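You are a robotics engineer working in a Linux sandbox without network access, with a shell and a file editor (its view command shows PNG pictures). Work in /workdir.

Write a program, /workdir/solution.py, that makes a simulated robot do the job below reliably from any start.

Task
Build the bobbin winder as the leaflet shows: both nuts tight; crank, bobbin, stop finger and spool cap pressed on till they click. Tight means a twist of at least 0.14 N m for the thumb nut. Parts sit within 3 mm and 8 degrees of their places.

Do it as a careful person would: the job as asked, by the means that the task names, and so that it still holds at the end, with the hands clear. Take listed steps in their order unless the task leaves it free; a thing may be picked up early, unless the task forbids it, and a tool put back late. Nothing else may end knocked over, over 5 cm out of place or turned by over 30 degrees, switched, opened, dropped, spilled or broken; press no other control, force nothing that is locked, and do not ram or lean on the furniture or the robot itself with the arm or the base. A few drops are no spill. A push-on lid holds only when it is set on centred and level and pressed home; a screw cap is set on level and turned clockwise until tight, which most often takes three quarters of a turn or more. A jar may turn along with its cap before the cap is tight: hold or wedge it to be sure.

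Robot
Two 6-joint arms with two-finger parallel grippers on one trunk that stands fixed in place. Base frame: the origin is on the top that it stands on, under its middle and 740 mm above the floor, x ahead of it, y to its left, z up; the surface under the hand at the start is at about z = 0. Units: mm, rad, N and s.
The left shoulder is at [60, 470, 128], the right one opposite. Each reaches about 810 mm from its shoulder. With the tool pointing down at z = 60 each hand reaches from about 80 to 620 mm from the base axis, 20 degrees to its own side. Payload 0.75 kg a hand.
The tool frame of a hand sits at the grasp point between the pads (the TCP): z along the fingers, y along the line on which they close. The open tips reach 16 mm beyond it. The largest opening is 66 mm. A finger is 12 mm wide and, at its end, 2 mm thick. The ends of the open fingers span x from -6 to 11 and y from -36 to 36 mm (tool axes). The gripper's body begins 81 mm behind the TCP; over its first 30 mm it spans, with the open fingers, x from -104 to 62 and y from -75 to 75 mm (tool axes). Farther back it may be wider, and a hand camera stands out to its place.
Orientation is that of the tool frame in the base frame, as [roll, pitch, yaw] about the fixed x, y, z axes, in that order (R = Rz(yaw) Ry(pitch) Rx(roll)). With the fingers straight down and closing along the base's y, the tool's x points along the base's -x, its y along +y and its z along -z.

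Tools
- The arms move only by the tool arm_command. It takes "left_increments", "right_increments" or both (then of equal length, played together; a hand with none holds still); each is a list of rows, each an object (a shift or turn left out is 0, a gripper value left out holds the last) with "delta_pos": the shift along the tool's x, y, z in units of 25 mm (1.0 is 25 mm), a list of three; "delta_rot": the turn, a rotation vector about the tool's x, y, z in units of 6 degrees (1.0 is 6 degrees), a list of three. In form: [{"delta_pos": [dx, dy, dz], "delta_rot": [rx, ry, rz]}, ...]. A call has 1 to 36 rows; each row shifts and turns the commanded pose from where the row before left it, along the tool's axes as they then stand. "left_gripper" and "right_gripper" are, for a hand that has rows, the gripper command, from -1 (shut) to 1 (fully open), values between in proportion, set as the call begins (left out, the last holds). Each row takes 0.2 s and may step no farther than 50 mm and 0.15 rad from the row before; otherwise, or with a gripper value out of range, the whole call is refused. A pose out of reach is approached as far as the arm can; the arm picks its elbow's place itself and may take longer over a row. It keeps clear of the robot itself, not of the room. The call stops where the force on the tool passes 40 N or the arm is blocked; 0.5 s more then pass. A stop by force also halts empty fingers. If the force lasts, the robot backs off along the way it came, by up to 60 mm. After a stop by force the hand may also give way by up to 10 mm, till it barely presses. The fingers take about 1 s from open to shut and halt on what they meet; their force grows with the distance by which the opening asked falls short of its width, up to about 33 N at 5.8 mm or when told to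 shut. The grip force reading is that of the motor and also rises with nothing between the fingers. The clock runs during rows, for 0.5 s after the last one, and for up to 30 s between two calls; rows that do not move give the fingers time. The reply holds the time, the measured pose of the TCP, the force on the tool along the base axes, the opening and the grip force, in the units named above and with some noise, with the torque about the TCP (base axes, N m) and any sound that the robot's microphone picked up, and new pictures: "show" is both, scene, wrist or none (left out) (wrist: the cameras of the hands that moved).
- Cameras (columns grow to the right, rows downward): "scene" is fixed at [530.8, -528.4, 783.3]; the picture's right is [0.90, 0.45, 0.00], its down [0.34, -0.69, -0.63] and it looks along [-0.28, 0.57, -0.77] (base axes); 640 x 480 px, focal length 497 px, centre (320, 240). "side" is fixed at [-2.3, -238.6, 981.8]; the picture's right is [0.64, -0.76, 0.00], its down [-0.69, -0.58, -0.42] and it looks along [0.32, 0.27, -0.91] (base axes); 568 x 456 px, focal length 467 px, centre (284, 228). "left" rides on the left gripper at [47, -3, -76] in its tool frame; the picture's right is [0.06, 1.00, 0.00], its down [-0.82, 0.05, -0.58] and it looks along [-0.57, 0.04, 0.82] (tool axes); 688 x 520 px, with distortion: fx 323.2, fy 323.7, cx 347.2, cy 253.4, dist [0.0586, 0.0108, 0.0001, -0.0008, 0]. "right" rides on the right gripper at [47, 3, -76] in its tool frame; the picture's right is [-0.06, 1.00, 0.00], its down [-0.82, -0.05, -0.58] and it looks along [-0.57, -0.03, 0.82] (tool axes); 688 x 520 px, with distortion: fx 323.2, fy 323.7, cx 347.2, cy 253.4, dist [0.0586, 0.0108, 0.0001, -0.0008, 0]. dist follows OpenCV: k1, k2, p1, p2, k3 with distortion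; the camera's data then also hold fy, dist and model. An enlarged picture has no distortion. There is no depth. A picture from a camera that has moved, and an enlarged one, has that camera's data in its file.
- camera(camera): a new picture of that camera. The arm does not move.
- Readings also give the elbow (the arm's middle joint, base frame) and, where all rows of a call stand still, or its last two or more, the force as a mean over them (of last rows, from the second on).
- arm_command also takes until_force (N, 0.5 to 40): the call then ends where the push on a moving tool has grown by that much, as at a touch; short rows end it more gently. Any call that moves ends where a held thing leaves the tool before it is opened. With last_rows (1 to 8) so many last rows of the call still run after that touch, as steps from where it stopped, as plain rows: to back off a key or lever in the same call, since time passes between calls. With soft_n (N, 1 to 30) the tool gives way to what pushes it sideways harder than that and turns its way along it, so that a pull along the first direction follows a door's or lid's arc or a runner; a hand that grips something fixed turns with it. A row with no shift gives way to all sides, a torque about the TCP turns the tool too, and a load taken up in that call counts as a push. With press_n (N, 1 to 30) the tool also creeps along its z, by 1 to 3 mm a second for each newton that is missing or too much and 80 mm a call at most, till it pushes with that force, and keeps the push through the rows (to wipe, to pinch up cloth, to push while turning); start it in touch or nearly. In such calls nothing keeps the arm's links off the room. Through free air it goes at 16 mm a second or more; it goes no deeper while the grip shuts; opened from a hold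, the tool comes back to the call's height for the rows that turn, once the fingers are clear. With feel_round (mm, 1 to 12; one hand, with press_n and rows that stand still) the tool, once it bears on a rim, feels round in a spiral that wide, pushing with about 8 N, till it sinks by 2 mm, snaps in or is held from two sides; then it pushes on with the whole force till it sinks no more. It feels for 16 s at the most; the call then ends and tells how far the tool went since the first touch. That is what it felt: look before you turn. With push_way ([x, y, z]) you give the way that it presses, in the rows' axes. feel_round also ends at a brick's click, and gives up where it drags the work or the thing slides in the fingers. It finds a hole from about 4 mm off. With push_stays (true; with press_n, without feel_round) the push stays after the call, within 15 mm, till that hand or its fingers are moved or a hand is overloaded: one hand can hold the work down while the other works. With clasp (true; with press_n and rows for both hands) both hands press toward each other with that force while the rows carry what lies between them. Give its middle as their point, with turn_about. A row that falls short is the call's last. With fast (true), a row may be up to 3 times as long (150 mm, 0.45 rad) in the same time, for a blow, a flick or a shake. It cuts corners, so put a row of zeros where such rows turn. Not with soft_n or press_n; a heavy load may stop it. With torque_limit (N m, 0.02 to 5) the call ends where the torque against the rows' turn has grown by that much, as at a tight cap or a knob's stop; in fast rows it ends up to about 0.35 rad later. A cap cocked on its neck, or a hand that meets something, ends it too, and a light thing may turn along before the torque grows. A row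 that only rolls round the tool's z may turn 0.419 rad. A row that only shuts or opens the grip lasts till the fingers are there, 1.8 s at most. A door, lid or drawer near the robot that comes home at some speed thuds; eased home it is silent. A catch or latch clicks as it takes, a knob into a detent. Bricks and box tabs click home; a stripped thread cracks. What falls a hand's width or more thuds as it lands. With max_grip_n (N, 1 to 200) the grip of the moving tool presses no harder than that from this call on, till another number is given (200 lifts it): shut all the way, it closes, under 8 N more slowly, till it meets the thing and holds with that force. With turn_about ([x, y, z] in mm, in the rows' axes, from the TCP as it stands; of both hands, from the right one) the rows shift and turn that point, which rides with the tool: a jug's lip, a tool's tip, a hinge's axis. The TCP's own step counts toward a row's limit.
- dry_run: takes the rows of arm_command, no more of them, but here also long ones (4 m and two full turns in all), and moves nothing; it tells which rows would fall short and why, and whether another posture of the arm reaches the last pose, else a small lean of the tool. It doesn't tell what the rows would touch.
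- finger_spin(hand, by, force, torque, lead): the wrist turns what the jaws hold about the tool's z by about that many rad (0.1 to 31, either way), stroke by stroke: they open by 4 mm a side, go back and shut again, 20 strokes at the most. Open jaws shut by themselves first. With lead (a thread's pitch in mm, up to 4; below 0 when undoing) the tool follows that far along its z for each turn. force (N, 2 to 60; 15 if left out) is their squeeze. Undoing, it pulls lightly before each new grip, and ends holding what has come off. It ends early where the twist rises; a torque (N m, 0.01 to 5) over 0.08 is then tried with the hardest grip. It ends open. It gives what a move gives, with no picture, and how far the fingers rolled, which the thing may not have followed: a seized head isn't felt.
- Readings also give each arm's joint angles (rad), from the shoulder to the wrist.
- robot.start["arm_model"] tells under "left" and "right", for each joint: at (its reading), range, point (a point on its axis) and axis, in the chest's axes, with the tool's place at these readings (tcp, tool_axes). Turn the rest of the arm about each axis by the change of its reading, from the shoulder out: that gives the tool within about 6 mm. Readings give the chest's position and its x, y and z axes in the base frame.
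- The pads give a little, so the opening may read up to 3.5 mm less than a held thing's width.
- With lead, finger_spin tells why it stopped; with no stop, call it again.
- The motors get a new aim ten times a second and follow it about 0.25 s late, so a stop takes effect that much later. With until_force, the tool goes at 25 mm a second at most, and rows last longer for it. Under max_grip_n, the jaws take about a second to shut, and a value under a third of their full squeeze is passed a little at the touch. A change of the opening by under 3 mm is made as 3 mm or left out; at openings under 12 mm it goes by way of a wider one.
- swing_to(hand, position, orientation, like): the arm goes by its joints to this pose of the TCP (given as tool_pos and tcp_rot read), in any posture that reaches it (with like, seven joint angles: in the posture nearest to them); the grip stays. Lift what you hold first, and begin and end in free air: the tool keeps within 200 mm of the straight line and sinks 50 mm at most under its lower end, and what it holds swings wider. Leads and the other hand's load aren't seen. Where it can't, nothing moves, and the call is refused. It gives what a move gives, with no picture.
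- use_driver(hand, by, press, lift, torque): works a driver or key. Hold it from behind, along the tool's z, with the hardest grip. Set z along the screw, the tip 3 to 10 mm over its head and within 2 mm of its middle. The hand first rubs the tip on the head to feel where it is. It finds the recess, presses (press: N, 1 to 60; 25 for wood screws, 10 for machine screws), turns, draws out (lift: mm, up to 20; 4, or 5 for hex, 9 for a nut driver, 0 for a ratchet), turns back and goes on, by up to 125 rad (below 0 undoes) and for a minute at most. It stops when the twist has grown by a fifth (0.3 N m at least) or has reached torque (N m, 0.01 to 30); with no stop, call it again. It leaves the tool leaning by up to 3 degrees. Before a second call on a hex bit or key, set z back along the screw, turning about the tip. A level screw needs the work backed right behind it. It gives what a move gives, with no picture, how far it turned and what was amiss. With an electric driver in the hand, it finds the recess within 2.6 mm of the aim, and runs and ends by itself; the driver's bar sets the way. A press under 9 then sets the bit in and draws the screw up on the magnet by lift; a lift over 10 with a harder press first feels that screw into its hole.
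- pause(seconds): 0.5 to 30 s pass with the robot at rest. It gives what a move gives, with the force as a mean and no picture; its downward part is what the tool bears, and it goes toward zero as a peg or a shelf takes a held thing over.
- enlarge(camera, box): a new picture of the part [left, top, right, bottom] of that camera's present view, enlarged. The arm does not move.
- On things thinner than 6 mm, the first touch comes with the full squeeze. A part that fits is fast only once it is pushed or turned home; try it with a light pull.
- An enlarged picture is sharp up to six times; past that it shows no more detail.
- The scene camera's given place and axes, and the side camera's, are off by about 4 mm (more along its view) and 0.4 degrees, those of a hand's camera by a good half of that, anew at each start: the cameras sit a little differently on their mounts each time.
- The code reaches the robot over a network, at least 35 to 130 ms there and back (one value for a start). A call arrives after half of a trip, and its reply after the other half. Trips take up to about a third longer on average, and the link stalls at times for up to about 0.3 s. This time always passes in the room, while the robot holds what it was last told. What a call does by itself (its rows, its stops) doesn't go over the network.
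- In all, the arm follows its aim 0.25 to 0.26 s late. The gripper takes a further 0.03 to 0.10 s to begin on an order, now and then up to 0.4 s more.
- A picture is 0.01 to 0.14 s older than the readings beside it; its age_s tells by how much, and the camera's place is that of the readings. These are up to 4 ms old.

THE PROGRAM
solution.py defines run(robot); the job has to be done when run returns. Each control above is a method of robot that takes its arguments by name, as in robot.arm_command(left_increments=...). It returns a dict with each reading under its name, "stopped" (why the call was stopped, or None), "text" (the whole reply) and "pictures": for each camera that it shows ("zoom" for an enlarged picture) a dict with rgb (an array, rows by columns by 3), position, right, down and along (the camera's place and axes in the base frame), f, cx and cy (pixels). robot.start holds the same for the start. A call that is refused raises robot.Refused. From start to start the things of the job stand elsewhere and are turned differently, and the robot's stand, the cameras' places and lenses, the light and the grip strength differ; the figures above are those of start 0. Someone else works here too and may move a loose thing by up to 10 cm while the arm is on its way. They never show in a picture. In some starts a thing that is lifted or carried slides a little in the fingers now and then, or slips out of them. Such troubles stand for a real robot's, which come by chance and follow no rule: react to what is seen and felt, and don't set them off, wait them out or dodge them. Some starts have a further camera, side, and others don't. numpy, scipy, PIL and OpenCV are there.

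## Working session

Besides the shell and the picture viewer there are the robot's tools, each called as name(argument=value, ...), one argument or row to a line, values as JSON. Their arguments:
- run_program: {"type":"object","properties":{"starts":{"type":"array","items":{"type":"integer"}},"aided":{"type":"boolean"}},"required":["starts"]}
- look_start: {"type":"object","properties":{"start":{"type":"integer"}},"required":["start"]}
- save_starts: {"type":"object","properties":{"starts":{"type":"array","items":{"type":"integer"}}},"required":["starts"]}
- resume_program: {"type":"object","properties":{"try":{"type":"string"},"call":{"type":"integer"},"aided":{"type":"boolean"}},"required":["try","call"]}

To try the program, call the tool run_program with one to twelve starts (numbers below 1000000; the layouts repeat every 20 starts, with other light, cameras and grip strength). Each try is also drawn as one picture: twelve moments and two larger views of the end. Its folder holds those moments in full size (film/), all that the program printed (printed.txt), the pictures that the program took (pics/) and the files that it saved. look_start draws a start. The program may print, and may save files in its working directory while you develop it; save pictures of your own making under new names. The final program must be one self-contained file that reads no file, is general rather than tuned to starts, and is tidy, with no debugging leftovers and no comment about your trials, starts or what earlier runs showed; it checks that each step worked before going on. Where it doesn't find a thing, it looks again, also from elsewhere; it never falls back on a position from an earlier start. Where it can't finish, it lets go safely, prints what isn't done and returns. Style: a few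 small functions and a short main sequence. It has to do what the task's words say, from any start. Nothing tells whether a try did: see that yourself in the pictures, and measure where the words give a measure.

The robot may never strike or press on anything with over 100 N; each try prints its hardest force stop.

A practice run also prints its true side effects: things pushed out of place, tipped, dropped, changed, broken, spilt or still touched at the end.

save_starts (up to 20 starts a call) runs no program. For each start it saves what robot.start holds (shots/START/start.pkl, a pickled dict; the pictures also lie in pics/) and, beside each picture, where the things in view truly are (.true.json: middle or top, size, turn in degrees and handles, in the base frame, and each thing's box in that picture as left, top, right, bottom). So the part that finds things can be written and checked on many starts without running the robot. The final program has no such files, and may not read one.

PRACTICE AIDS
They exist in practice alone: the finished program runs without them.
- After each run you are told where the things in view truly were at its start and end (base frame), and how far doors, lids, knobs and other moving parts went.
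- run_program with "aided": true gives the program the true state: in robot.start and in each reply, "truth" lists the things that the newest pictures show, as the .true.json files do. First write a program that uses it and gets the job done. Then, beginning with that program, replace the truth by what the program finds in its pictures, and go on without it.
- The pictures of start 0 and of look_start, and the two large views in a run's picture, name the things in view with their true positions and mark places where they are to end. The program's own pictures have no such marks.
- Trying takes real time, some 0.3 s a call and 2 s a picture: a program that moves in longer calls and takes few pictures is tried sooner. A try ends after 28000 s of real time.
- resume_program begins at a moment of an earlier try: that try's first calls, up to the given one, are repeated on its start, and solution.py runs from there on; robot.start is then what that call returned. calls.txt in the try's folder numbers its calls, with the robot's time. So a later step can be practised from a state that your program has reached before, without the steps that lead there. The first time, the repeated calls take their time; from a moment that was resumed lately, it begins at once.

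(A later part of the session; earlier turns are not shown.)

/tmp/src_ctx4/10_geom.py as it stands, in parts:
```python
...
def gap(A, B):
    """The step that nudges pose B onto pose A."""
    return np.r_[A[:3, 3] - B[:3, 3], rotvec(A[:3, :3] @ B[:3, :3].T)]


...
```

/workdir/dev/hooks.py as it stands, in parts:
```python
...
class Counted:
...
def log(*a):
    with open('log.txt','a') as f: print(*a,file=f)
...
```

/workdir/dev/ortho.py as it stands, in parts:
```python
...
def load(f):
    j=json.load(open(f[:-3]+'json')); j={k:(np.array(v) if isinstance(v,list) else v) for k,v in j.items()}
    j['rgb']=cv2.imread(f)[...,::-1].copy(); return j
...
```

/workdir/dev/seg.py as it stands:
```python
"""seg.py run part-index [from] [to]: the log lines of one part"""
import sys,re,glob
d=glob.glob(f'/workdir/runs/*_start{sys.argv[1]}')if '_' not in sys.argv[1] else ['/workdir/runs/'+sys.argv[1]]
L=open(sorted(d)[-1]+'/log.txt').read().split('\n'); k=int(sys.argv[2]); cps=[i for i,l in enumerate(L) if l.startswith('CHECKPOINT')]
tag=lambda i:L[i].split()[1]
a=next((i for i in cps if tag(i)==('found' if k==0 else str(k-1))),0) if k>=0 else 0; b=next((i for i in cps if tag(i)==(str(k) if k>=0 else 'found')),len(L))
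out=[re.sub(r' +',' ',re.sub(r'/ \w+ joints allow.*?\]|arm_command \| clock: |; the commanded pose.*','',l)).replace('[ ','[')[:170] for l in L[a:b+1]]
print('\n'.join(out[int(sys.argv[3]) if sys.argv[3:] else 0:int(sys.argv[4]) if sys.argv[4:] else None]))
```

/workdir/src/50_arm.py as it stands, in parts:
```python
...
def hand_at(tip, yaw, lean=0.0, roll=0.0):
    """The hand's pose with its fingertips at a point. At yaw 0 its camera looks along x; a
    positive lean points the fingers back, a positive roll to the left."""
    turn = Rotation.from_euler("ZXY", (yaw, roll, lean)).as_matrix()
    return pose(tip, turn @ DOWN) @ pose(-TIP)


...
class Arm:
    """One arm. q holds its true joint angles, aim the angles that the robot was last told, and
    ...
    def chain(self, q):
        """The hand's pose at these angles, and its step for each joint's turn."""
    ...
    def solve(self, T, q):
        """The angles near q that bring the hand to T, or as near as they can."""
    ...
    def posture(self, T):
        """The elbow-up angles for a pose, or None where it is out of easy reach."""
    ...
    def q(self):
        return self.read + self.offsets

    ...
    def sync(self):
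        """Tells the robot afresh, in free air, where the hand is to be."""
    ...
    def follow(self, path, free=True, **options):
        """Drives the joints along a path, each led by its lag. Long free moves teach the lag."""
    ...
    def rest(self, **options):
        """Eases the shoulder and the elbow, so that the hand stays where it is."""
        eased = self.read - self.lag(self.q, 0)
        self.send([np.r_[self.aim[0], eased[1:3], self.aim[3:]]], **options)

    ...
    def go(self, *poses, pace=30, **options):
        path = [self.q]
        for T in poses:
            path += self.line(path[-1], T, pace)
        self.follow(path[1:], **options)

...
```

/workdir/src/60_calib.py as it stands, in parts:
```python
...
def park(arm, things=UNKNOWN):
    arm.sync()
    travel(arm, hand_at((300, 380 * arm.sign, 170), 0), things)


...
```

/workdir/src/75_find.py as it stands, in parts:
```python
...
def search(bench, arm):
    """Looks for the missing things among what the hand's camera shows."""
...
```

```bash
cd /workdir; python3 - <<'E'
import re,glob,numpy as np
rows=[]
for f in sorted(glob.glob('runs/03[13]*/trace.txt')):
    mx=(0,)
    for l in open(f):
        m=re.findall(r'\[([-\d., ]+)\]',l.split('}')[-1])
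        if len(m)>=2:
            p=np.array(eval(m[0])); q=np.array(eval(m[1]))
            if len(q)==7:
                if q[3]>mx[0]: mx=(q[3],l.split()[0],p,q)
    print(f,mx)
E
sed -n 686,695p runs/033_start51/trace.txt | cut -c1-200;  sed -n 715,722p runs/033_start51/trace.txt | cut -c1-200; sed -n 812,862p runs/033_start51/trace.txt | cut -c1-200
```

```text
runs/033_start46/trace.txt (np.float64(2.63), '91', array([ 207.3, -366.3,   43. ]), array([ 0.635, -0.394,  0.   ,  2.63 , -0.028,  0.883,  0.117]))
runs/033_start47/trace.txt (np.float64(2.646), '804', array([ 103.2, -293.7,   22.6]), array([ 1.365, -0.3  ,  0.   ,  2.646, -0.042,  0.803, -0.546]))
runs/033_start48/trace.txt (np.float64(2.73), '400', array([ 180.3, -407.5,   54.3]), array([ 0.471, -0.628,  0.   ,  2.73 ,  0.007,  1.016, -0.065]))
runs/033_start49/trace.txt (np.float64(2.726), '202', array([188.8, 368.2,  25.5]), array([ 0.75 , -0.417,  0.   ,  2.726, -0.094,  0.791, -0.028]))
runs/033_start50/trace.txt (np.float64(2.37), '351', array([ 277.8, -318.3,   29.1]), array([ 0.628, -0.059,  0.   ,  2.37 , -0.033,  0.82 ,  0.026]))
runs/033_start51/trace.txt (np.float64(2.786), '814', array([123.3, 333. ,  21.9]), array([ 1.141, -0.483,  0.   ,  2.786, -0.005,  0.768, -0.417]))
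runs/033_start52/trace.txt (np.float64(2.719), '341', array([ 219.5, -482.9,   28.8]), array([-0.11 , -0.431,  0.   ,  2.719,  0.031,  0.829, -0.061]))
runs/033_start53/trace.txt (np.float64(2.487), '171', array([241.2, 307.9,  25.5]), array([ 0.724, -0.147,  0.   ,  2.487,  0.01 ,  0.74 , -0.066]))
runs/033_start54/trace.txt (np.float64(2.737), '1020', array([ 118.5, -285.8,   27.3]), array([ 1.267, -0.422,  0.   ,  2.737, -0.009,  0.62 , -0.066]))
runs/033_start55/trace.txt (np.float64(2.704), '343', array([  94.2, -308.8,   29.7]), array([ 1.365, -0.417,  0.   ,  2.704, -0.003,  0.827,  0.051]))
686 arm_command {'left_increments': 1, 'show': 'wrist'} [131.3, 335.0, 54.8] [1.098, -0.555, 0.0, 2.688, -0.012, 0.979, 0.593] [1.2, -0.6, -5.3] [0.05, 0.04, 0.0] 32.2
687 enlarge {'camera': 'left'}
688 arm_command {'left_increments': 5} [132.7, 335.8, 49.5] [1.087, -0.539, 0.0, 2.7, -0.012, 0.949, 0.586] [0.0, 0.7, 5.0] [0.19, 0.1, -0.01] 32.2
689 arm_command {'left_increments': 6} [134.8, 328.1, 45.8] [1.101, -0.56, 0.0, 2.731, -0.017, 0.862, 0.602] [-0.9, 0.3, 3.5] [0.09, -0.01, 0.0] 32.2
690 arm_command {'left_increments': 2} [144.0, 308.8, 70.3] [1.103, -0.632, 0.0, 2.69, -0.016, 0.853, 0.602] [1.2, -2.8, -3.4] [0.21, 0.05, -0.02] 32.2
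691 arm_command {'left_increments': 5} [136.3, 324.9, 67.8] [1.103, -0.635, 0.0, 2.69, -0.016, 0.946, 0.602] [1.9, 0.6, -5.5] [-0.24, -0.02, 0.01] 32.2
692 arm_command {'left_increments': 5} [137.6, 322.8, 74.7] [1.098, -0.675, 0.0, 2.688, -0.012, 0.948, 0.593] [-0.2, 4.9, -2.9] [-0.23, -0.05, 0.0] 32.2
693 arm_command {'left_increments': 1} [145.4, 308.5, 99.2] [1.096, -0.733, 0.0, 2.644, -0.014, 0.944, 0.6] [0.5, -1.8, -3.8] [0.21, 0.06, 0.02] 32.2
694 arm_command {'left_increments': 1} [150.9, 295.9, 123.7] [1.096, -0.782, 0.0, 2.602, -0.009, 0.937, 0.599] [2.3, 0.1, -5.2] [0.19, 0.13, 0.01] 32.2
695 arm_command {'left_increments': 1, 'max_grip_n': 200, 'left_gripper': -0.024242424242424176} [150.9, 295.3, 124.7] [1.098, -0.784, 0.0, 2.601, -0.009, 0.935, 0.599] [1.5, -0.6, -4.1] [0.18, 0.12, 
715 arm_command {'left_increments': 1, 'show': 'wrist'} [121.5, 336.7, 42.7] [1.162, -0.541, 0.0, 2.728, -0.024, 0.927, -0.661] [1.9, -2.8, -1.4] [0.14, 0.11, 0.02] 32.2
716 enlarge {'camera': 'left'}
717 arm_command {'left_increments': 4} [122.4, 333.1, 35.7] [1.143, -0.508, 0.0, 2.738, -0.002, 0.876, -0.679] [-0.4, -0.2, 4.5] [0.21, 0.07, -0.03] 32.2
718 arm_command {'left_increments': 6} [122.6, 330.3, 26.3] [1.155, -0.492, 0.0, 2.77, -0.007, 0.792, -0.682] [-1.4, 0.1, 4.6] [0.12, 0.09, 0.03] 32.2
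719 arm_command {'left_increments': 1} [124.7, 326.2, 31.0] [1.154, -0.51, 0.0, 2.763, -0.009, 0.792, -0.682] [-0.6, -0.8, -6.8] [0.02, -0.02, 0.01] 32.2
720 arm_command {'left_increments': 5} [124.3, 326.6, 28.9] [1.157, -0.494, 0.0, 2.761, -0.009, 0.791, -0.682] [-1.5, 4.4, 1.9] [0.19, 0.12, 0.05] 32.2
721 arm_command {'left_increments': 1} [125.6, 323.6, 32.7] [1.157, -0.511, 0.0, 2.758, -0.009, 0.791, -0.682] [-0.9, -1.4, -5.3] [0.21, 0.09, -0.02] 32.2
722 arm_command {'left_increments': 1} [127.1, 320.4, 36.7] [1.157, -0.525, 0.0, 2.751, -0.009, 0.791, -0.682] [0.4, -1.1, -5.7] [0.05, -0.03, 0.02] 32.2
812 enlarge {'camera': 'left'}
813 arm_command {'left_increments': 4} [121.1, 337.1, 29.9] [1.145, -0.501, 0.0, 2.758, -0.003, 0.857, -0.468] [0.0, 1.0, 5.8] [0.12, 0.16, 0.04] 32.2
814 arm_command {'left_increments': 6} [123.3, 333.0, 21.9] [1.141, -0.483, 0.0, 2.786, -0.005, 0.768, -0.417] [0.7, 0.1, 5.4] [0.21, 0.12, 0.06] 32.2
815 arm_command {'left_increments': 1} [125.3, 328.3, 26.8] [1.141, -0.508, 0.0, 2.782, -0.003, 0.764, -0.421] [1.5, -0.6, -4.4] [0.26, 0.0, -0.03] 32.2
816 arm_command {'left_increments': 5} [121.3, 336.4, 27.5] [1.143, -0.513, 0.0, 2.777, -0.003, 0.82, -0.417] [-2.1, 1.5, -4.7] [-0.21, -0.12, 0.01] 32.2
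817 arm_command {'left_increments': 5} [122.9, 333.5, 28.3] [1.143, -0.513, 0.0, 2.775, -0.003, 0.806, -0.419] [0.3, -3.4, -6.1] [-0.2, -0.13, -0.02] 32.2
818 arm_command {'left_increments': 5} [124.1, 330.7, 28.6] [1.141, -0.515, 0.0, 2.775, -0.002, 0.792, -0.422] [0.5, -2.2, -4.1] [-0.14, -0.11, -0.01] 32.2
819 arm_command {'left_increments': 5} [125.1, 330.2, 29.1] [1.134, -0.515, 0.0, 2.775, 0.002, 0.791, -0.435] [-0.4, -1.8, -5.1] [-0.21, -0.13, -0.02] 32.2
820 arm_command {'left_increments': 5} [125.0, 328.8, 29.1] [1.141, -0.515, 0.0, 2.773, -0.002, 0.784, -0.424] [0.4, -4.0, -4.6] [-0.18, -0.12, 0.0] 32.2
821 arm_command {'left_increments': 5} [125.1, 328.5, 29.3] [1.141, -0.515, 0.0, 2.773, -0.002, 0.784, -0.424] [0.5, 2.2, -4.5] [-0.24, -0.09, 0.01] 32.2
822 arm_command {'left_increments': 5} [125.3, 326.9, 29.6] [1.145, -0.515, 0.0, 2.773, -0.003, 0.778, -0.419] [0.6, -4.7, -4.9] [-0.23, -0.06, 0.04] 32.2
823 arm_command {'left_increments': 5} [126.3, 325.8, 29.9] [1.14, -0.515, 0.0, 2.773, 0.0, 0.771, -0.428] [1.7, -2.5, -3.0] [-0.23, -0.08, 0.0] 32.2
824 arm_command {'left_increments': 5} [124.1, 329.8, 25.0] [1.143, -0.485, 0.0, 2.773, -0.002, 0.777, -0.419] [-0.1, 0.4, 0.8] [-0.15, 0.01, 0.05] 32.2
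825 arm_command {'left_increments': 5} [123.4, 331.9, 22.3] [1.143, -0.469, 0.0, 2.773, -0.003, 0.78, -0.419] [-0.5, 2.3, 2.7] [0.01, 0.0, -0.03] 32.2
826 arm_command {'left_increments': 5} [122.8, 332.7, 20.6] [1.145, -0.459, 0.0, 2.773, -0.003, 0.78, -0.415] [-1.0, 1.4, 4.0] [0.04, 0.08, 0.05] 32.2
827 arm_command {'left_increments': 5} [122.1, 334.4, 18.8] [1.145, -0.447, 0.0, 2.773, -0.005, 0.78, -0.414] [-1.3, 3.5, 1.1] [-0.22, -0.02, 0.04] 32.2
828 arm_command {'left_increments': 5} [122.6, 335.2, 18.1] [1.136, -0.442, 0.0, 2.773, 0.0, 0.78, -0.426] [-1.8, 0.7, 4.5] [0.16, 0.04, -0.06] 32.2
829 arm_command {'left_increments': 5} [121.8, 336.1, 16.4] [1.14, -0.431, 0.0, 2.773, -0.002, 0.78, -0.424] [-1.6, 4.7, 1.0] [-0.2, -0.06, 0.04] 32.2
830 arm_command {'left_increments': 1} [123.8, 331.8, 21.3] [1.143, -0.456, 0.0, 2.768, -0.005, 0.782, -0.415] [0.8, 0.2, -7.2] [0.03, -0.04, -0.05] 32.2
831 arm_command {'left_increments': 1, 'max_grip_n': 200, 'left_gripper': -1.0} [123.3, 330.4, 22.4] [1.15, -0.461, 0.0, 2.768, -0.007, 0.782, -0.408] [1.2, -1.3, -1.0] [-0.08, 0.01, 0.03] 19.5
832 arm_command {'left_increments': 6} [125.5, 324.9, 60.0] [1.154, -0.588, 0.0, 2.69, -0.007, 0.955, -0.408] [0.9, -2.0, -7.2] [-0.19, -0.13, -0.04] 19.5
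833 arm_command {'left_increments': 15} [183.6, 3.4, 86.1] [1.33, 0.494, 0.0, 1.34, -0.044, 1.318, -0.187] [-2.4, 11.2, -1.8] [-0.17, -0.08, -0.04] 19.5
834 arm_command {'left_increments': 1, 'show': 'wrist'} [183.0, 2.4, 86.2] [1.33, 0.499, 0.0, 1.333, -0.04, 1.321, -0.187] [-1.4, 5.3, -3.1] [-0.08, -0.07, -0.01] 19.5
835 enlarge {'camera': 'left'}
836 enlarge {'camera': 'left'}
837 arm_command {'left_increments': 5} [187.8, 15.7, 111.1] [1.304, 0.375, 0.0, 1.45, -0.019, 1.236, -0.239] [3.7, -13.2, 0.7] [0.27, 0.02, -0.02] 19.5
838 arm_command {'left_increments': 6} [188.6, 15.5, 83.9] [1.3, 0.415, 0.0, 1.477, -0.012, 1.189, -0.204] [0.3, -7.0, 14.7] [0.35, -0.03, 0.0] 19.2
839 arm_command {'left_increments': 1} [189.9, 16.1, 84.5] [1.297, 0.415, 0.0, 1.475, -0.012, 1.192, -0.204] [-2.2, 7.4, -2.8] [-0.18, -0.06, -0.01] 19.2
840 arm_command {'left_increments': 5} [183.5, 22.5, 85.5] [1.307, 0.415, 0.0, 1.471, -0.016, 1.239, -0.209] [-0.1, 4.3, -1.2] [-0.2, -0.15, -0.05] 19.2
841 arm_command {'left_increments': 5} [186.6, 22.9, 85.7] [1.3, 0.415, 0.0, 1.471, -0.012, 1.237, -0.204] [0.2, 0.5, -0.2] [-0.21, -0.09, 0.01] 19.2
842 arm_command {'left_increments': 5} [190.6, 22.9, 85.8] [1.292, 0.415, 0.0, 1.471, -0.012, 1.23, -0.211] [0.6, -4.1, 0.5] [-0.15, -0.04, 0.0] 19.2
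843 arm_command {'left_increments': 5} [192.0, 24.4, 86.3] [1.288, 0.415, 0.0, 1.47, -0.012, 1.239, -0.209] [-0.6, 3.8, -1.9] [-0.2, -0.08, 0.0] 19.2
844 arm_command {'left_increments': 5} [192.9, 23.1, 86.4] [1.288, 0.415, 0.0, 1.468, -0.014, 1.232, -0.208] [1.1, -3.4, 1.0] [0.03, -0.02, 0.01] 19.2
845 arm_command {'left_increments': 5} [192.0, 23.3, 86.5] [1.29, 0.415, 0.0, 1.468, -0.014, 1.234, -0.208] [-0.6, 2.8, -0.2] [-0.21, -0.1, 0.01] 19.2
846 arm_command {'left_increments': 5} [193.3, 24.4, 86.8] [1.285, 0.415, 0.0, 1.468, -0.01, 1.237, -0.211] [0.9, -1.5, 0.5] [0.08, 0.05, 0.03] 19.2
847 arm_command {'left_increments': 5} [193.0, 23.0, 86.8] [1.286, 0.415, 0.0, 1.468, -0.01, 1.232, -0.211] [-0.8, 2.2, 0.0] [-0.24, -0.05, -0.04] 19.2
848 arm_command {'left_increments': 5} [192.5, 22.6, 86.9] [1.288, 0.415, 0.0, 1.468, -0.014, 1.232, -0.208] [0.9, -1.1, -0.4] [-0.14, -0.05, -0.01] 19.2
849 arm_command {'left_increments': 5} [193.4, 23.4, 86.9] [1.286, 0.415, 0.0, 1.468, -0.012, 1.234, -0.211] [1.3, -1.3, -0.3] [-0.2, -0.04, -0.04] 19.2
850 arm_command {'left_increments': 5} [192.8, 24.8, 86.8] [1.286, 0.415, 0.0, 1.468, -0.012, 1.243, -0.211] [-0.7, 4.0, -1.6] [-0.22, -0.09, 0.0] 19.2
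851 arm_command {'left_increments': 5} [193.0, 23.9, 86.8] [1.286, 0.415, 0.0, 1.468, -0.012, 1.237, -0.211] [0.1, 2.0, -1.6] [-0.22, -0.02, -0.01] 19.2
852 arm_command {'left_increments': 5} [193.7, 24.9, 82.6] [1.285, 0.426, 0.0, 1.464, -0.014, 1.243, -0.211] [-2.1, 10.9, 15.7] [-0.1, 0.05, 0.02] 18.9
853 arm_command {'left_increments': 4} [194.8, 19.0, 74.5] [1.286, 0.428, 0.0, 1.492, -0.014, 1.169, -0.239] [-0.2, 2.2, 22.0] [0.48, 0.18, 0.03] 19.2
854 arm_command {'left_increments': 1} [195.6, 16.2, 75.4] [1.286, 0.428, 0.0, 1.489, -0.014, 1.161, -0.237] [-1.3, 6.3, -1.1] [0.21, 0.02, -0.02] 18.9
855 arm_command {'left_increments': 1, 'max_grip_n': 200, 'left_gripper': -0.030303030303030276} [195.8, 15.3, 76.0] [1.286, 0.428, 0.0, 1.487, -0.014, 1.159, -0.237] [-1.8, 5.3, -1.2] [0.24, 0.06, 0.
856 arm_command {'left_increments': 1} [196.5, 12.6, 78.5] [1.286, 0.428, 0.0, 1.478, -0.014, 1.159, -0.237] [-1.4, 6.1, -1.8] [0.09, 0.03, -0.03] 31.9
857 arm_command {'left_increments': 6} [197.3, 8.6, 124.4] [1.288, 0.382, 0.0, 1.395, -0.014, 1.262, -0.243] [0.3, 0.3, -5.2] [-0.17, -0.05, -0.03] 31.9
858 swing_to {'hand': 'left'} [200.3, 5.6, 104.3] [1.281, 0.412, 0.0, 1.415, -0.009, 1.213, -0.248] [0.2, -2.4, 4.5] [0.2, -0.02, 0.01] 31.9
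859 arm_command {'left_increments': 1, 'show': 'wrist'} [198.5, 11.9, 82.6] [1.279, 0.445, 0.0, 1.435, -0.005, 1.211, -0.251] [0.4, -0.9, 3.1] [0.03, -0.05, 0.03] 31.9
860 enlarge {'camera': 'left'}
861 enlarge {'camera': 'left'}
862 arm_command {'left_increments': 1, 'max_grip_n': 200, 'left_gripper': -0.030303030303030276} [198.6, 12.2, 81.0] [1.279, 0.447, 0.0, 1.436, -0.005, 1.211, -0.251] [-0.1, 3.0, 1.5] [-0.19, -0.04, 0
```

```bash
cd /workdir; cat dev/build.py dev/guard.py dev/m_none.py dev/m_side.py dev/smoke.py; python3 - <<'E'
import pickle,numpy as np
T=pickle.load(open('dev/truth20.pkl','rb'))
for k in range(20):
    out=[]
    for t in T[k]:
        c=np.array(t['centre']); d=np.hypot(c[0]-60,abs(c[1])-470)
        if d<190: out.append('%s %.0f (%.0f,%.0f)'%(t['name'],d,c[0],c[1]))
    print(k,out)
E
```

```text
"""python3 dev/build.py [devmain.py ...]: concatenates src (+ hooks + dev mains) into solution.py; lines ending in #dev are dropped from the final build"""
import glob,sys,re
s=''.join(open(f).read() for f in sorted(glob.glob('/workdir/src/*.py')))
if sys.argv[1:]: s+='\n'+open('/workdir/dev/hooks.py').read()+''.join('\n'+open(f).read() for f in sys.argv[1:])+open('/workdir/dev/guard.py').read()
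else: s=re.sub(r'.*#dev\n','',s)
compile(s,'solution.py','exec'); open('/workdir/solution.py','w').write(s); print(len(s.split('\n')),'lines')

_run=run
def run(robot):
    try: _run(robot)
    except Exception:
        import traceback; log('CRASH',traceback.format_exc())
def run(robot):
    robot=Counted(robot); truth=[t for t in robot.start['truth']]
    arms=[Arm(robot,s) for s in('right','left')]
    for a in arms: a.sync(); park(a)
    rec=reconcile
    def r2(arms,sights,base):
        b=rec(arms,sights,base); a=sights[-1][0]; log(robot.n,robot.clock,a.side,len(sights),b[:2,3],round(yaw_of(b)*57.3,2),a.offsets*1000,'trim',a.trim.ravel()*1000); r2.s=sights; return b
    globals()['reconcile']=r2
    base=calibrate(arms)
    for a,read,seen,w in r2.s: log(a.side,gap(a.chain(read+a.offsets)[0]@a.mount,base@seen)*DEG)
    out=[]; truth=list({(t['name'],*t['centre']):t for t in truth+list(robot.truth.values())}.values())
    things=[(FIXTURES,np.eye(4)),(BASE+LEAFLET,base)]+[([block(0,0,t['size'][0]/2,t['size'][1]/2+6*(t['name']=='crank'),0,t['foot_top_z'][1])],upright(*t['centre'][:2],0,np.radians(t['yaw']))) for t in truth if 'base' not in t['name']]
    for a in arms:
        for t in truth:
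            n=t['name']; P=np.array(t['centre'])
            if (P[1]>0)!=(a.side=='left') or 'base' in n: continue
            az=np.arctan2(*(P-a.shoulder)[1::-1])
            for dy,lean,dist in((0,-1.,190),(.9,-1.,190),(-.9,-.9,190),(.4,-.5,170),(0,.15,150)):
                T=a.viewpoint(P,dist+(90 if t['size'][0]>100 else 0),az+dy,lean)
                if a.posture(T) is None: continue
                d=max(Relief(things,12).depth(apply(T,hand_cloud(66)))+14,0)
                if d>60: continue
                T=pose((0,0,d))@T
                if a.posture(T) is None: continue
                travel(a,T,things); v=a.look(); h=np.array(t['size'])/2; h[:2]=h[:2].max()
                z=a.zoom(v,P+np.array([[i,j,k] for i in(-1,1) for j in(-1,1) for k in(-1,1)])*h*.7)
                z.rgb=z.rgb.astype(np.float16); out.append((n,t,z))
        park(a)
    pickle.dump([(n,t,z.__dict__) for n,t,z in out],open('side.pkl','wb'))
"""runs the built solution.py against a robot that never moves: must end without a crash"""
import pickle,os,tempfile
st=pickle.load(open('/workdir/shots/0/start.pkl','rb')); src=open('/workdir/solution.py').read(); os.chdir(tempfile.mkdtemp())
class R:
    start=st; Refused=KeyError
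    def __getattr__(s,k): return lambda **kw: {**st,'stopped':None,'text':'','pictures':{**st['pictures'],'zoom':st['pictures']['right']}}
g={'__name__':'solution'}; exec(compile(src,'solution.py','exec'),g); g['run'](R())
if os.path.exists('log.txt'): print(open('log.txt').read()[-600:])
0 ['thread spool 162 (203,394)']
1 []
2 ['thumb nut 144 (199,-506)']
3 ['thumb nut 184 (231,-403)']
4 ['thread spool 179 (156,319)', 'thumb nut 137 (150,-367)']
5 ['stop finger 149 (152,-353)']
6 ['drive wheel 174 (200,-366)']
7 ['stop finger 176 (98,-298)']
8 ['thumb nut 125 (170,-411)', 'bobbin 158 (92,315)']
9 ['drive wheel 140 (101,-336)', 'rubber tyre 155 (177,369)']
10 []
11 ['spindle 155 (200,403)', 'bobbin 145 (124,340)']
12 ['thumb nut 156 (215,-484)']
13 []
14 ['thread spool 160 (164,349)', 'spool cap 186 (120,-294)']
15 ['thumb nut 159 (89,-314)']
16 ['rubber tyre 151 (195,537)']
17 []
18 ['thread spool 174 (223,410)']
19 []
```

```bash
cd /workdir; cat > dev/m_probe.py <<'E'
def run(robot):
    robot=Counted(robot)
    arms=[Arm(robot,s) for s in('right','left')]
    for a in arms: park(a)
    a=arms[0]; a.go(hand_at((260,-400,80),0)); a.sync()
    def dry(Ts):
        rows,last=[],a.chain(a.aim)[0]
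        for T in Ts:
            local=gap(T,last).reshape(2,3)@last[:3,:3]
            rows.append({"delta_pos":(local[0]/25).tolist(),"delta_rot":(local[1]/np.radians(6)).tolist()}); last=T
        return robot.dry_run(right_increments=rows)
    for yaw in(0.5,2.0):
        Ts=[hand_at((60+r*np.cos(.5),-470+r*np.sin(.5),5),yaw) for r in range(200,90,-10)]
        o=dry(Ts); log(yaw,{k:v for k,v in o.items() if k not in('pictures',)})
    a.go(hand_at((175,-410,60),.5))
    q=a.solve(hand_at((170,-411,5),.5),a.q); a.follow([q]); log(a.reply['text']); log(a.q-q)
    a.rest(); log(a.reply['text'])
E
python3 dev/build.py dev/m_probe.py
```

```text
1823 lines
```

run_program(
  starts=[1],
)

```text
start 1: the program ran to its end; ended at 10 s after 7 calls; force stops 0; side effects: none; picture: runs/034_start1/film.png
truly, at the start (base frame, mm): drive wheel middle [405.0, -365.0, 24.0], turned -83.0 degrees; idler hub middle [133.0, 292.0, 7.0], turned 68.0 degrees; rubber tyre middle [193.0, 203.0, 5.0], turned -76.0 degrees; spindle middle [443.0, 161.0, 23.0], turned -126.0 degrees; bridge plate middle [366.0, 75.0, 16.0], turned -87.0 degrees; spool pin middle [347.0, 249.0, 49.0], turned -85.0 degrees; felt pad middle [338.0, 353.0, 20.0], turned -85.0 degrees; thread spool middle [440.0, 272.0, 26.0], turned -18.0 degrees; thread guide middle [342.0, 301.0, 32.0], turned -85.0 degrees; thumb nut middle [106.0, -140.0, 7.0], turned 42.0 degrees; thumb nut middle [427.0, -126.0, 7.0], turned 151.0 degrees; crank middle [459.0, -54.0, 8.0], turned -8.0 degrees; bobbin middle [467.0, -3.0, 6.0], turned -31.0 degrees; stop finger middle [242.0, -160.0, 6.0], turned -108.0 degrees; spool cap middle [331.0, -250.0, 6.0], turned -41.0 degrees; bridge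 rest middle [366.0, 76.0, 6.0], turned -87.0 degrees
truly, at the end (base frame, mm): drive wheel middle [405.0, -365.0, 24.0], turned -83.0 degrees; idler hub middle [133.0, 292.0, 7.0], turned 68.0 degrees; rubber tyre middle [193.0, 203.0, 5.0], turned -76.0 degrees; spindle middle [443.0, 161.0, 23.0], turned -126.0 degrees; bridge plate middle [366.0, 75.0, 16.0], turned -87.0 degrees; spool pin middle [347.0, 249.0, 49.0], turned -85.0 degrees; felt pad middle [338.0, 353.0, 20.0], turned -85.0 degrees; thread spool middle [440.0, 272.0, 26.0], turned -18.0 degrees; thread guide middle [342.0, 301.0, 32.0], turned -85.0 degrees; thumb nut middle [106.0, -140.0, 7.0], turned 42.0 degrees; thumb nut middle [427.0, -126.0, 7.0], turned 151.0 degrees; crank middle [459.0, -54.0, 8.0], turned -8.0 degrees; bobbin middle [467.0, -3.0, 6.0], turned -31.0 degrees; stop finger middle [242.0, -160.0, 6.0], turned -108.0 degrees; spool cap middle [331.0, -250.0, 6.0], turned -41.0 degrees; pin rest middle [342.0, 301.0, 13.0], turned -85.0 degrees
```

```bash
cd /workdir; cut -c1-2500 runs/034_start1/log.txt
```

```text
CRASH Traceback (most recent call last):
  File "solution.py", line 1820, in run
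    try: _run(robot)
         ~~~~^^^^^^^
  File "solution.py", line 1813, in run
    o=dry(Ts); log(yaw,{k:v for k,v in o.items() if k not in('pictures',)})
  File "solution.py", line 1810, in dry
    return robot.dry_run(right_increments=rows)
           ~~~~~~~~~~~~~^^^^^^^^^^^^^^^^^^^^^^^
  File "solution.py", line 1753, in g
    with open('trace.txt','a') as tf: print(s.n,k,{a:(len(b) if a.endswith('ments') else b) for a,b in kw.items() if a not in('position','orientation','like','box')},*[x for h in('left','right') if h+'_increments' in kw or kw.get('hand')==h for x in(out[h+'_tool_pos'],out[h+'_joint angles'],out[h+'_ft_force'],out[h+'_ft_torque'],out[h+'_width'])],file=tf)
                                                                                                                                                                                                                                                          ~~~^^^^^^^^^^^^^^^
KeyError: 'right_tool_pos'
```

```bash
cd /workdir; sed -i 's/return robot.dry_run(/return robot.r.dry_run(/' dev/m_probe.py; python3 dev/build.py dev/m_probe.py
```

```text
1823 lines
```

run_program(
  starts=[1],
)

```text
start 1: the program ran to its end; ended at 10 s after 8 calls; force stops 0; side effects: none; picture: runs/035_start1/film.png
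truly, at the start (base frame, mm): drive wheel middle [405.0, -365.0, 24.0], turned -83.0 degrees; idler hub middle [133.0, 292.0, 7.0], turned 68.0 degrees; rubber tyre middle [193.0, 203.0, 5.0], turned -76.0 degrees; spindle middle [443.0, 161.0, 23.0], turned -126.0 degrees; bridge plate middle [366.0, 75.0, 16.0], turned -87.0 degrees; spool pin middle [347.0, 249.0, 49.0], turned -85.0 degrees; felt pad middle [338.0, 353.0, 20.0], turned -85.0 degrees; thread spool middle [440.0, 272.0, 26.0], turned -18.0 degrees; thread guide middle [342.0, 301.0, 32.0], turned -85.0 degrees; thumb nut middle [106.0, -140.0, 7.0], turned 42.0 degrees; thumb nut middle [427.0, -126.0, 7.0], turned 151.0 degrees; crank middle [459.0, -54.0, 8.0], turned -8.0 degrees; bobbin middle [467.0, -3.0, 6.0], turned -31.0 degrees; stop finger middle [242.0, -160.0, 6.0], turned -108.0 degrees; spool cap middle [331.0, -250.0, 6.0], turned -41.0 degrees; bridge rest middle [366.0, 76.0, 6.0], turned -87.0 degrees
truly, at the end (base frame, mm): drive wheel middle [405.0, -365.0, 24.0], turned -83.0 degrees; idler hub middle [133.0, 292.0, 7.0], turned 68.0 degrees; rubber tyre middle [193.0, 203.0, 5.0], turned -76.0 degrees; spindle middle [443.0, 161.0, 23.0], turned -126.0 degrees; bridge plate middle [366.0, 75.0, 16.0], turned -87.0 degrees; spool pin middle [347.0, 249.0, 49.0], turned -85.0 degrees; felt pad middle [338.0, 353.0, 20.0], turned -85.0 degrees; thread spool middle [440.0, 272.0, 26.0], turned -18.0 degrees; thread guide middle [342.0, 301.0, 32.0], turned -85.0 degrees; thumb nut middle [106.0, -140.0, 7.0], turned 42.0 degrees; thumb nut middle [427.0, -126.0, 7.0], turned 151.0 degrees; crank middle [459.0, -54.0, 8.0], turned -8.0 degrees; bobbin middle [467.0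, -3.0, 6.0], turned -31.0 degrees; stop finger middle [242.0, -160.0, 6.0], turned -108.0 degrees; spool cap middle [331.0, -250.0, 6.0], turned -41.0 degrees; pin rest middle [342.0, 301.0, 13.0], turned -85.0 degrees
```

```bash
cd /workdir; cut -c1-2500 runs/035_start1/log.txt
```

```text
0.5 {'stopped': None, 'text': "right hand would fall short: row 8, 9, 10, 11 (row 8: the arm would meet the robot's body; short by 4.0 mm and 0.0 rad; no clear posture reaches the last pose from here)", 'right hand would fall short': "row 8, 9, 10, 11 (row 8: the arm would meet the robot's body; short by 4.0 mm and 0.0 rad; no clear posture reaches the last pose from here)"}
2.0 {'stopped': None, 'text': "right hand would fall short: row 4, 5, 6, 7, 8, 9, 10, 11 (row 4: the arm would meet the robot's body; short by 9.0 mm and 0.0 rad; no clear posture reaches the last pose from here)", 'right hand would fall short': "row 4, 5, 6, 7, 8, 9, 10, 11 (row 4: the arm would meet the robot's body; short by 9.0 mm and 0.0 rad; no clear posture reaches the last pose from here)"}
CRASH Traceback (most recent call last):
  File "solution.py", line 1820, in run
    try: _run(robot)
         ~~~~^^^^^^^
  File "solution.py", line 1814, in run
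    a.go(hand_at((175,-410,60),.5))
    ~~~~^^^^^^^^^^^^^^^^^^^^^^^^^^^
  File "solution.py", line 697, in go
    path += self.line(path[-1], T, pace)
            ~~~~~~~~~^^^^^^^^^^^^^^^^^^^
  File "solution.py", line 686, in line
    raise Trouble("out of reach")
<run_path>.Trouble: out of reach
```

```bash
cd /workdir; cat > dev/m_probe.py <<'E'
def run(robot):
    import re
    robot=Counted(robot)
    arms=[Arm(robot,s) for s in('right','left')]
    for a in arms: park(a)
    a=arms[0]; a.go(hand_at((300,-350,80),0)); a.sync()
    def dry(Ts):
        rows,last,q=[],a.chain(a.aim)[0],a.aim
        end=a.posture(Ts[0])
        if end is None: return None
        pre=[a.chain(q+(end-q)*k)[0] for k in(.33,.66)]
        for T in pre+Ts:
            local=gap(T,last).reshape(2,3)@last[:3,:3]
            rows.append({"delta_pos":(local[0]/25).tolist(),"delta_rot":(local[1]/np.radians(6)).tolist()}); last=T
        t=robot.r.dry_run(right_increments=rows)['text']
        m=re.search(r'\(row (\d+): ([^;]*); short by ([\d.]+) mm',t)
        return (int(m[1])-3,m[2],float(m[3])) if m else (99,t,0)
    out=[]
    def probe(kind,c,az,z,dy,lean):
        rs=np.arange(300,40,-8)
        Ts=[hand_at((c[0]+r*np.cos(az),c[1]+r*np.sin(az),z),az+dy,lean) for r in rs]
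        o=dry(Ts)
        if o: out.append((kind,az,z,dy,lean,o,Ts[max(min(o[0],len(rs)-1),0)])); log(kind,az,z,'%.2f'%dy,lean,'r',rs[0]-8*o[0]+o[2],o[1][:50])
    for az,z,lean in((.5,5,0),(1.3,5,0),(-.2,5,0),(.5,35,0),(.5,70,0),(.5,120,0),(.5,200,0),(.5,5,.3),(.5,5,-.3),(.5,5,.75),(.5,5,-.75)):
        for dy in np.arange(-5,7)*np.pi/6: probe('shoulder',(60,-470),az,z,dy,lean)
    for az,z in((-1.2,5),(-.6,5),(0,5),(-.6,80),(0,80),(0,170)):
        for dy in np.arange(-5,7)*np.pi/6: probe('post',(0,0),az,z,dy,0)
    pickle.dump(out,open('probe.pkl','wb'))
    a.go(hand_at((260,-410,60),.5))
    q=a.solve(hand_at((160,-411,35),2),a.q); a.follow([q]); log(a.reply['text']); log(a.q-q)
    a.rest(); log(a.reply['text'])
E
python3 dev/build.py dev/m_probe.py
```

```text
1837 lines
```

run_program(
  starts=[1],
)

```text
start 1: the program ran to its end; ended at 26 s after 191 calls; force stops 0; side effects: none; picture: runs/036_start1/film.png
truly, at the start (base frame, mm): drive wheel middle [405.0, -365.0, 24.0], turned -83.0 degrees; idler hub middle [133.0, 292.0, 7.0], turned 68.0 degrees; rubber tyre middle [193.0, 203.0, 5.0], turned -76.0 degrees; spindle middle [443.0, 161.0, 23.0], turned -126.0 degrees; bridge plate middle [366.0, 75.0, 16.0], turned -87.0 degrees; spool pin middle [347.0, 249.0, 49.0], turned -85.0 degrees; felt pad middle [338.0, 353.0, 20.0], turned -85.0 degrees; thread spool middle [440.0, 272.0, 26.0], turned -18.0 degrees; thread guide middle [342.0, 301.0, 32.0], turned -85.0 degrees; thumb nut middle [106.0, -140.0, 7.0], turned 42.0 degrees; thumb nut middle [427.0, -126.0, 7.0], turned 151.0 degrees; crank middle [459.0, -54.0, 8.0], turned -8.0 degrees; bobbin middle [467.0, -3.0, 6.0], turned -31.0 degrees; stop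 finger middle [242.0, -160.0, 6.0], turned -108.0 degrees; spool cap middle [331.0, -250.0, 6.0], turned -41.0 degrees; bridge rest middle [366.0, 76.0, 6.0], turned -87.0 degrees
truly, at the end (base frame, mm): drive wheel middle [405.0, -365.0, 24.0], turned -83.0 degrees; idler hub middle [133.0, 292.0, 7.0], turned 68.0 degrees; rubber tyre middle [193.0, 203.0, 5.0], turned -76.0 degrees; spindle middle [443.0, 161.0, 23.0], turned -126.0 degrees; bridge plate middle [366.0, 75.0, 16.0], turned -87.0 degrees; spool pin middle [347.0, 249.0, 49.0], turned -85.0 degrees; felt pad middle [338.0, 353.0, 20.0], turned -85.0 degrees; thread spool middle [440.0, 272.0, 26.0], turned -18.0 degrees; thread guide middle [342.0, 301.0, 32.0], turned -85.0 degrees; thumb nut middle [106.0, -140.0, 7.0], turned 42.0 degrees; thumb nut middle [427.0, -126.0, 7.0], turned 151.0 degrees; crank middle [459.0, -54.0, 8.0], turned -8.0 degrees; bobbin middle [467.0, -3.0, 6.0], turned -31.0 degrees; stop finger middle [242.0, -160.0, 6.0], turned -108.0 degrees; spool cap middle [331.0, -250.0, 6.0], turned -41.0 degrees; pin rest middle [342.0, 301.0, 13.0], turned -85.0 degrees
```

```bash
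cd /workdir; python3 - <<'E'
import pickle,numpy as np,itertools
o=pickle.load(open('runs/036_start1/probe.pkl','rb'))
for k,g in itertools.groupby(o,key=lambda x:(x[0],x[1],x[2],x[4])):
    d={round(x[3]*6/np.pi):x for x in g}
    print(k,' '.join('%4.0f%s'%(300-8*d[j][5][0]+d[j][5][2],'' if 'body' in d[j][5][1] else '*') if j in d else '   -' for j in range(-5,7)))
print({x[5][1] for x in o})
E
tail -45 runs/036_start1/log.txt | cut -c1-300 | grep -v '^post\|^left\|^chest'
```

```text
('shoulder', 0.5, 5, 0)  165  184  178  180  154  134  160  182  178  183  159    -
('shoulder', 1.3, 5, 0)  160  167  167  167  158  132  155  166  168  168  162    -
('shoulder', -0.2, 5, 0)  158  179  176  179  163  137  154  175  177  181  168    -
('shoulder', 0.5, 35, 0)  157  177  173  170  143  125  149  173  173  176  151    -
('shoulder', 0.5, 70, 0)  141  156  158  154  135  121  140  156  158  154  136    -
('shoulder', 0.5, 120, 0)   68   83   85   81   68   53   70   83   85   81   67    -
('shoulder', 0.5, 200, 0) -492* -492* -492* -492* -492* -492* -492* -492* -492* -492* -492*    -
('shoulder', 0.5, 5, 0.3)  223  191  178  164  131  113  137  168  178  203  229    -
('shoulder', 0.5, 5, -0.3)  141  171  178  191  185  203  186  190  178  167  134    -
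('shoulder', 0.5, 5, 0.75)    -  213  170  141  114  102  120  147  175  219    -    -
('shoulder', 0.5, 5, -0.75)  124  149  178  217    -    -    -  213  171  144  118    -
('post', -1.2, 5, 0)  107  109  106  105    -   83   78  105  106  109   84  131
('post', -0.6, 5, 0)   89  109    -  134*   77   87   78  105  106  109   84  126
('post', 0, 5, 0)   85    -  106  105   77   82   78  105  106  109   85  124
('post', -0.6, 80, 0)   89   69    -  141* -492*   53   52   69   74   73 -492*  104
('post', 0, 80, 0)   51    -   92*   68 -492*   52 -492*   69   73   69   51   99
('post', 0, 170, 0) -492*    -   93* -492* -492* -492* -492* -492* -492* -492* -492*   69
{'joint 6 at its end (1 is at the shoulder)', "the arm would meet the robot's body", 'every row is in reach'}
clock: 24.9
right_tool_pos: [210.6, -409.1, 63.6]
right_tcp_rot: [3.138, -0.007, -1.915]
right_ft_force: [7.7, 2.1, -1.0]
right_ft_torque: [-0.02, -0.02, 0.03]
right_width: 66.0
right_grasp_force: 0.0
right_joint angles: [0.387, -0.503, 0.0, 2.621, -0.003, 1.03, -0.838]
right_elbow: [-25.0, -504.9, 420.1]
right hand out of reach, approached as far as the arm can: row 7 (row 7: the arm would meet the robot's body; short by 6.0 mm and 0.087 rad)
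right joints allow a turn about the tool's z of: [1.745, 0.0]
[-0.17  0.19 -0.15 -0.   -0.03  0.6 ]
clock: 25.7
right_tool_pos: [245.2, -418.2, 75.9]
right_tcp_rot: [3.11, 0.0, -1.904]
right_ft_force: [-6.3, -0.4, -2.8]
right_ft_torque: [0.0, -0.18, -0.01]
right_width: 66.0
right_grasp_force: 0.0
right_joint angles: [0.257, -0.396, 0.0, 2.499, 0.019, 1.065, -0.991]
right_elbow: [0.9, -485.0, 428.1]
right joints allow a turn about the tool's z of: [4.014, -1.92]
```

```bash
cd /workdir; for f in runs/0[23]*/log.txt; do grep -H "left the tool" $f | grep -v TROUBLE | while read l; do d=$(dirname $f); n=$(echo "$l" | sed 's/.*call \([0-9]*\) .*/\1/'); echo "$d call $n $(grep -B30 "call $n " $f | grep PLAN | tail -1 | cut -c1-40)"; [ -f $d/trace.txt ] && sed -n "$((n-2)),$((n))p" $d/trace.txt | cut -c1-110; grep -A1 "call $n " $f | cut -c1-200 | tail -1; done; done; grep -h "heard" runs/03*/log.txt | sed 's/.*heard/heard/' | sort | uniq -c
```

```text
runs/020_start0 call 47 
  lifted width 0.0
runs/031_start40 call 866 PLAN crank right 838 [ 160. -240.    0.]
TROUBLE 866 stopped in row 5 (right hand): the held thing left the tool; the commanded pose is now the measured one (array([ 182.68, -265.48,   12.87]), 0.0)
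runs/031_start44 call 150 PLAN idler hub left 133 seated yaw 330 2
TROUBLE 150 stopped in row 7 (left hand): the held thing left the tool; the commanded pose is now the measured one (array([268.51, 178.41,  46.47]), 0.0)
     38 heard: snap
```

```bash
cd /workdir; python3 dev/seg.py 50 7 | head; python3 dev/seg.py 50 -1 | tail -20;  python3 dev/seg.py 53 -1 | tail -20; python3 dev/seg.py 53 8
```

```text
CHECKPOINT 6 717 clock 1078.2 10:20:12 cpu 107
FAILED 717 the bobbin is out of reach
END 1088.2

START 09:52:09
 found thumb nut 0.78 [276.96 -315.33 2.22] tilt 0
 found drive wheel 0.86 [138.45 -221.06 0.26] tilt 0
 found crank 0.65 [380.12 -325.47 9.31] tilt 89
 found stop finger 0.78 [135.83 -124.54 0.5 ] tilt 0
 found thumb nut 0.71 [294.51 -206.73 2.41] tilt 0
 found bridge rest 0.67 [394.79 39.15 -1.11] tilt 0
 found spool cap 0.83 [388.64 -84.47 0.19] tilt 0
 found idler hub 0.60 [252.51 252.31 0.02] tilt 0
 found pin rest 0.69 [414.98 290.38 -1.55] tilt 0
 found thread spool 0.76 [101.01 249.66 -2.9 ] tilt 1
 found rubber tyre 0.66 [351.57 409.69 2.01] tilt 0
 found spindle 0.61 [332.88 335.83 -1.45] tilt 0
 found bobbin 0.80 [183.46 233.33 -2.79] tilt 0
CHECKPOINT found 80 clock 153.6 09:57:05 cpu 58
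START 09:52:09
 found bridge rest 0.78 [333.02 25.12 0.82] tilt 0
 found drive wheel 0.83 [81.47 -247.56 -0.73] tilt 0
 found stop finger 0.80 [156.54 -205.12 0.07] tilt 0
 found thumb nut 0.67 [353.51 -286.87 3.44] tilt 0
 found thumb nut 0.56 [316.08 -199.67 3. ] tilt 0
 found spool cap 0.81 [374.02 -110.56 -0.4 ] tilt 0
 found idler hub 0.59 [444.08 -33.55 -0.19] tilt 0
 found rubber tyre 0.69 [234.82 315.89 1.59] tilt 0
 found pin rest 0.74 [353.03 227.77 -2.53] tilt 0
 found thread spool 0.78 [419.37 310.53 -2.21] tilt 1
 found bobbin 0.59 [274.3 232.99 -0.95] tilt 0
 found spindle 0.59 [238.94 139.41 -1.47] tilt 0
CHECKPOINT found 89 clock 198.1 09:58:12 cpu 76
CHECKPOINT 7 661 clock 1084.9 10:20:25 cpu 125
FAILED 777 the crank was not found
END 1283.4
```

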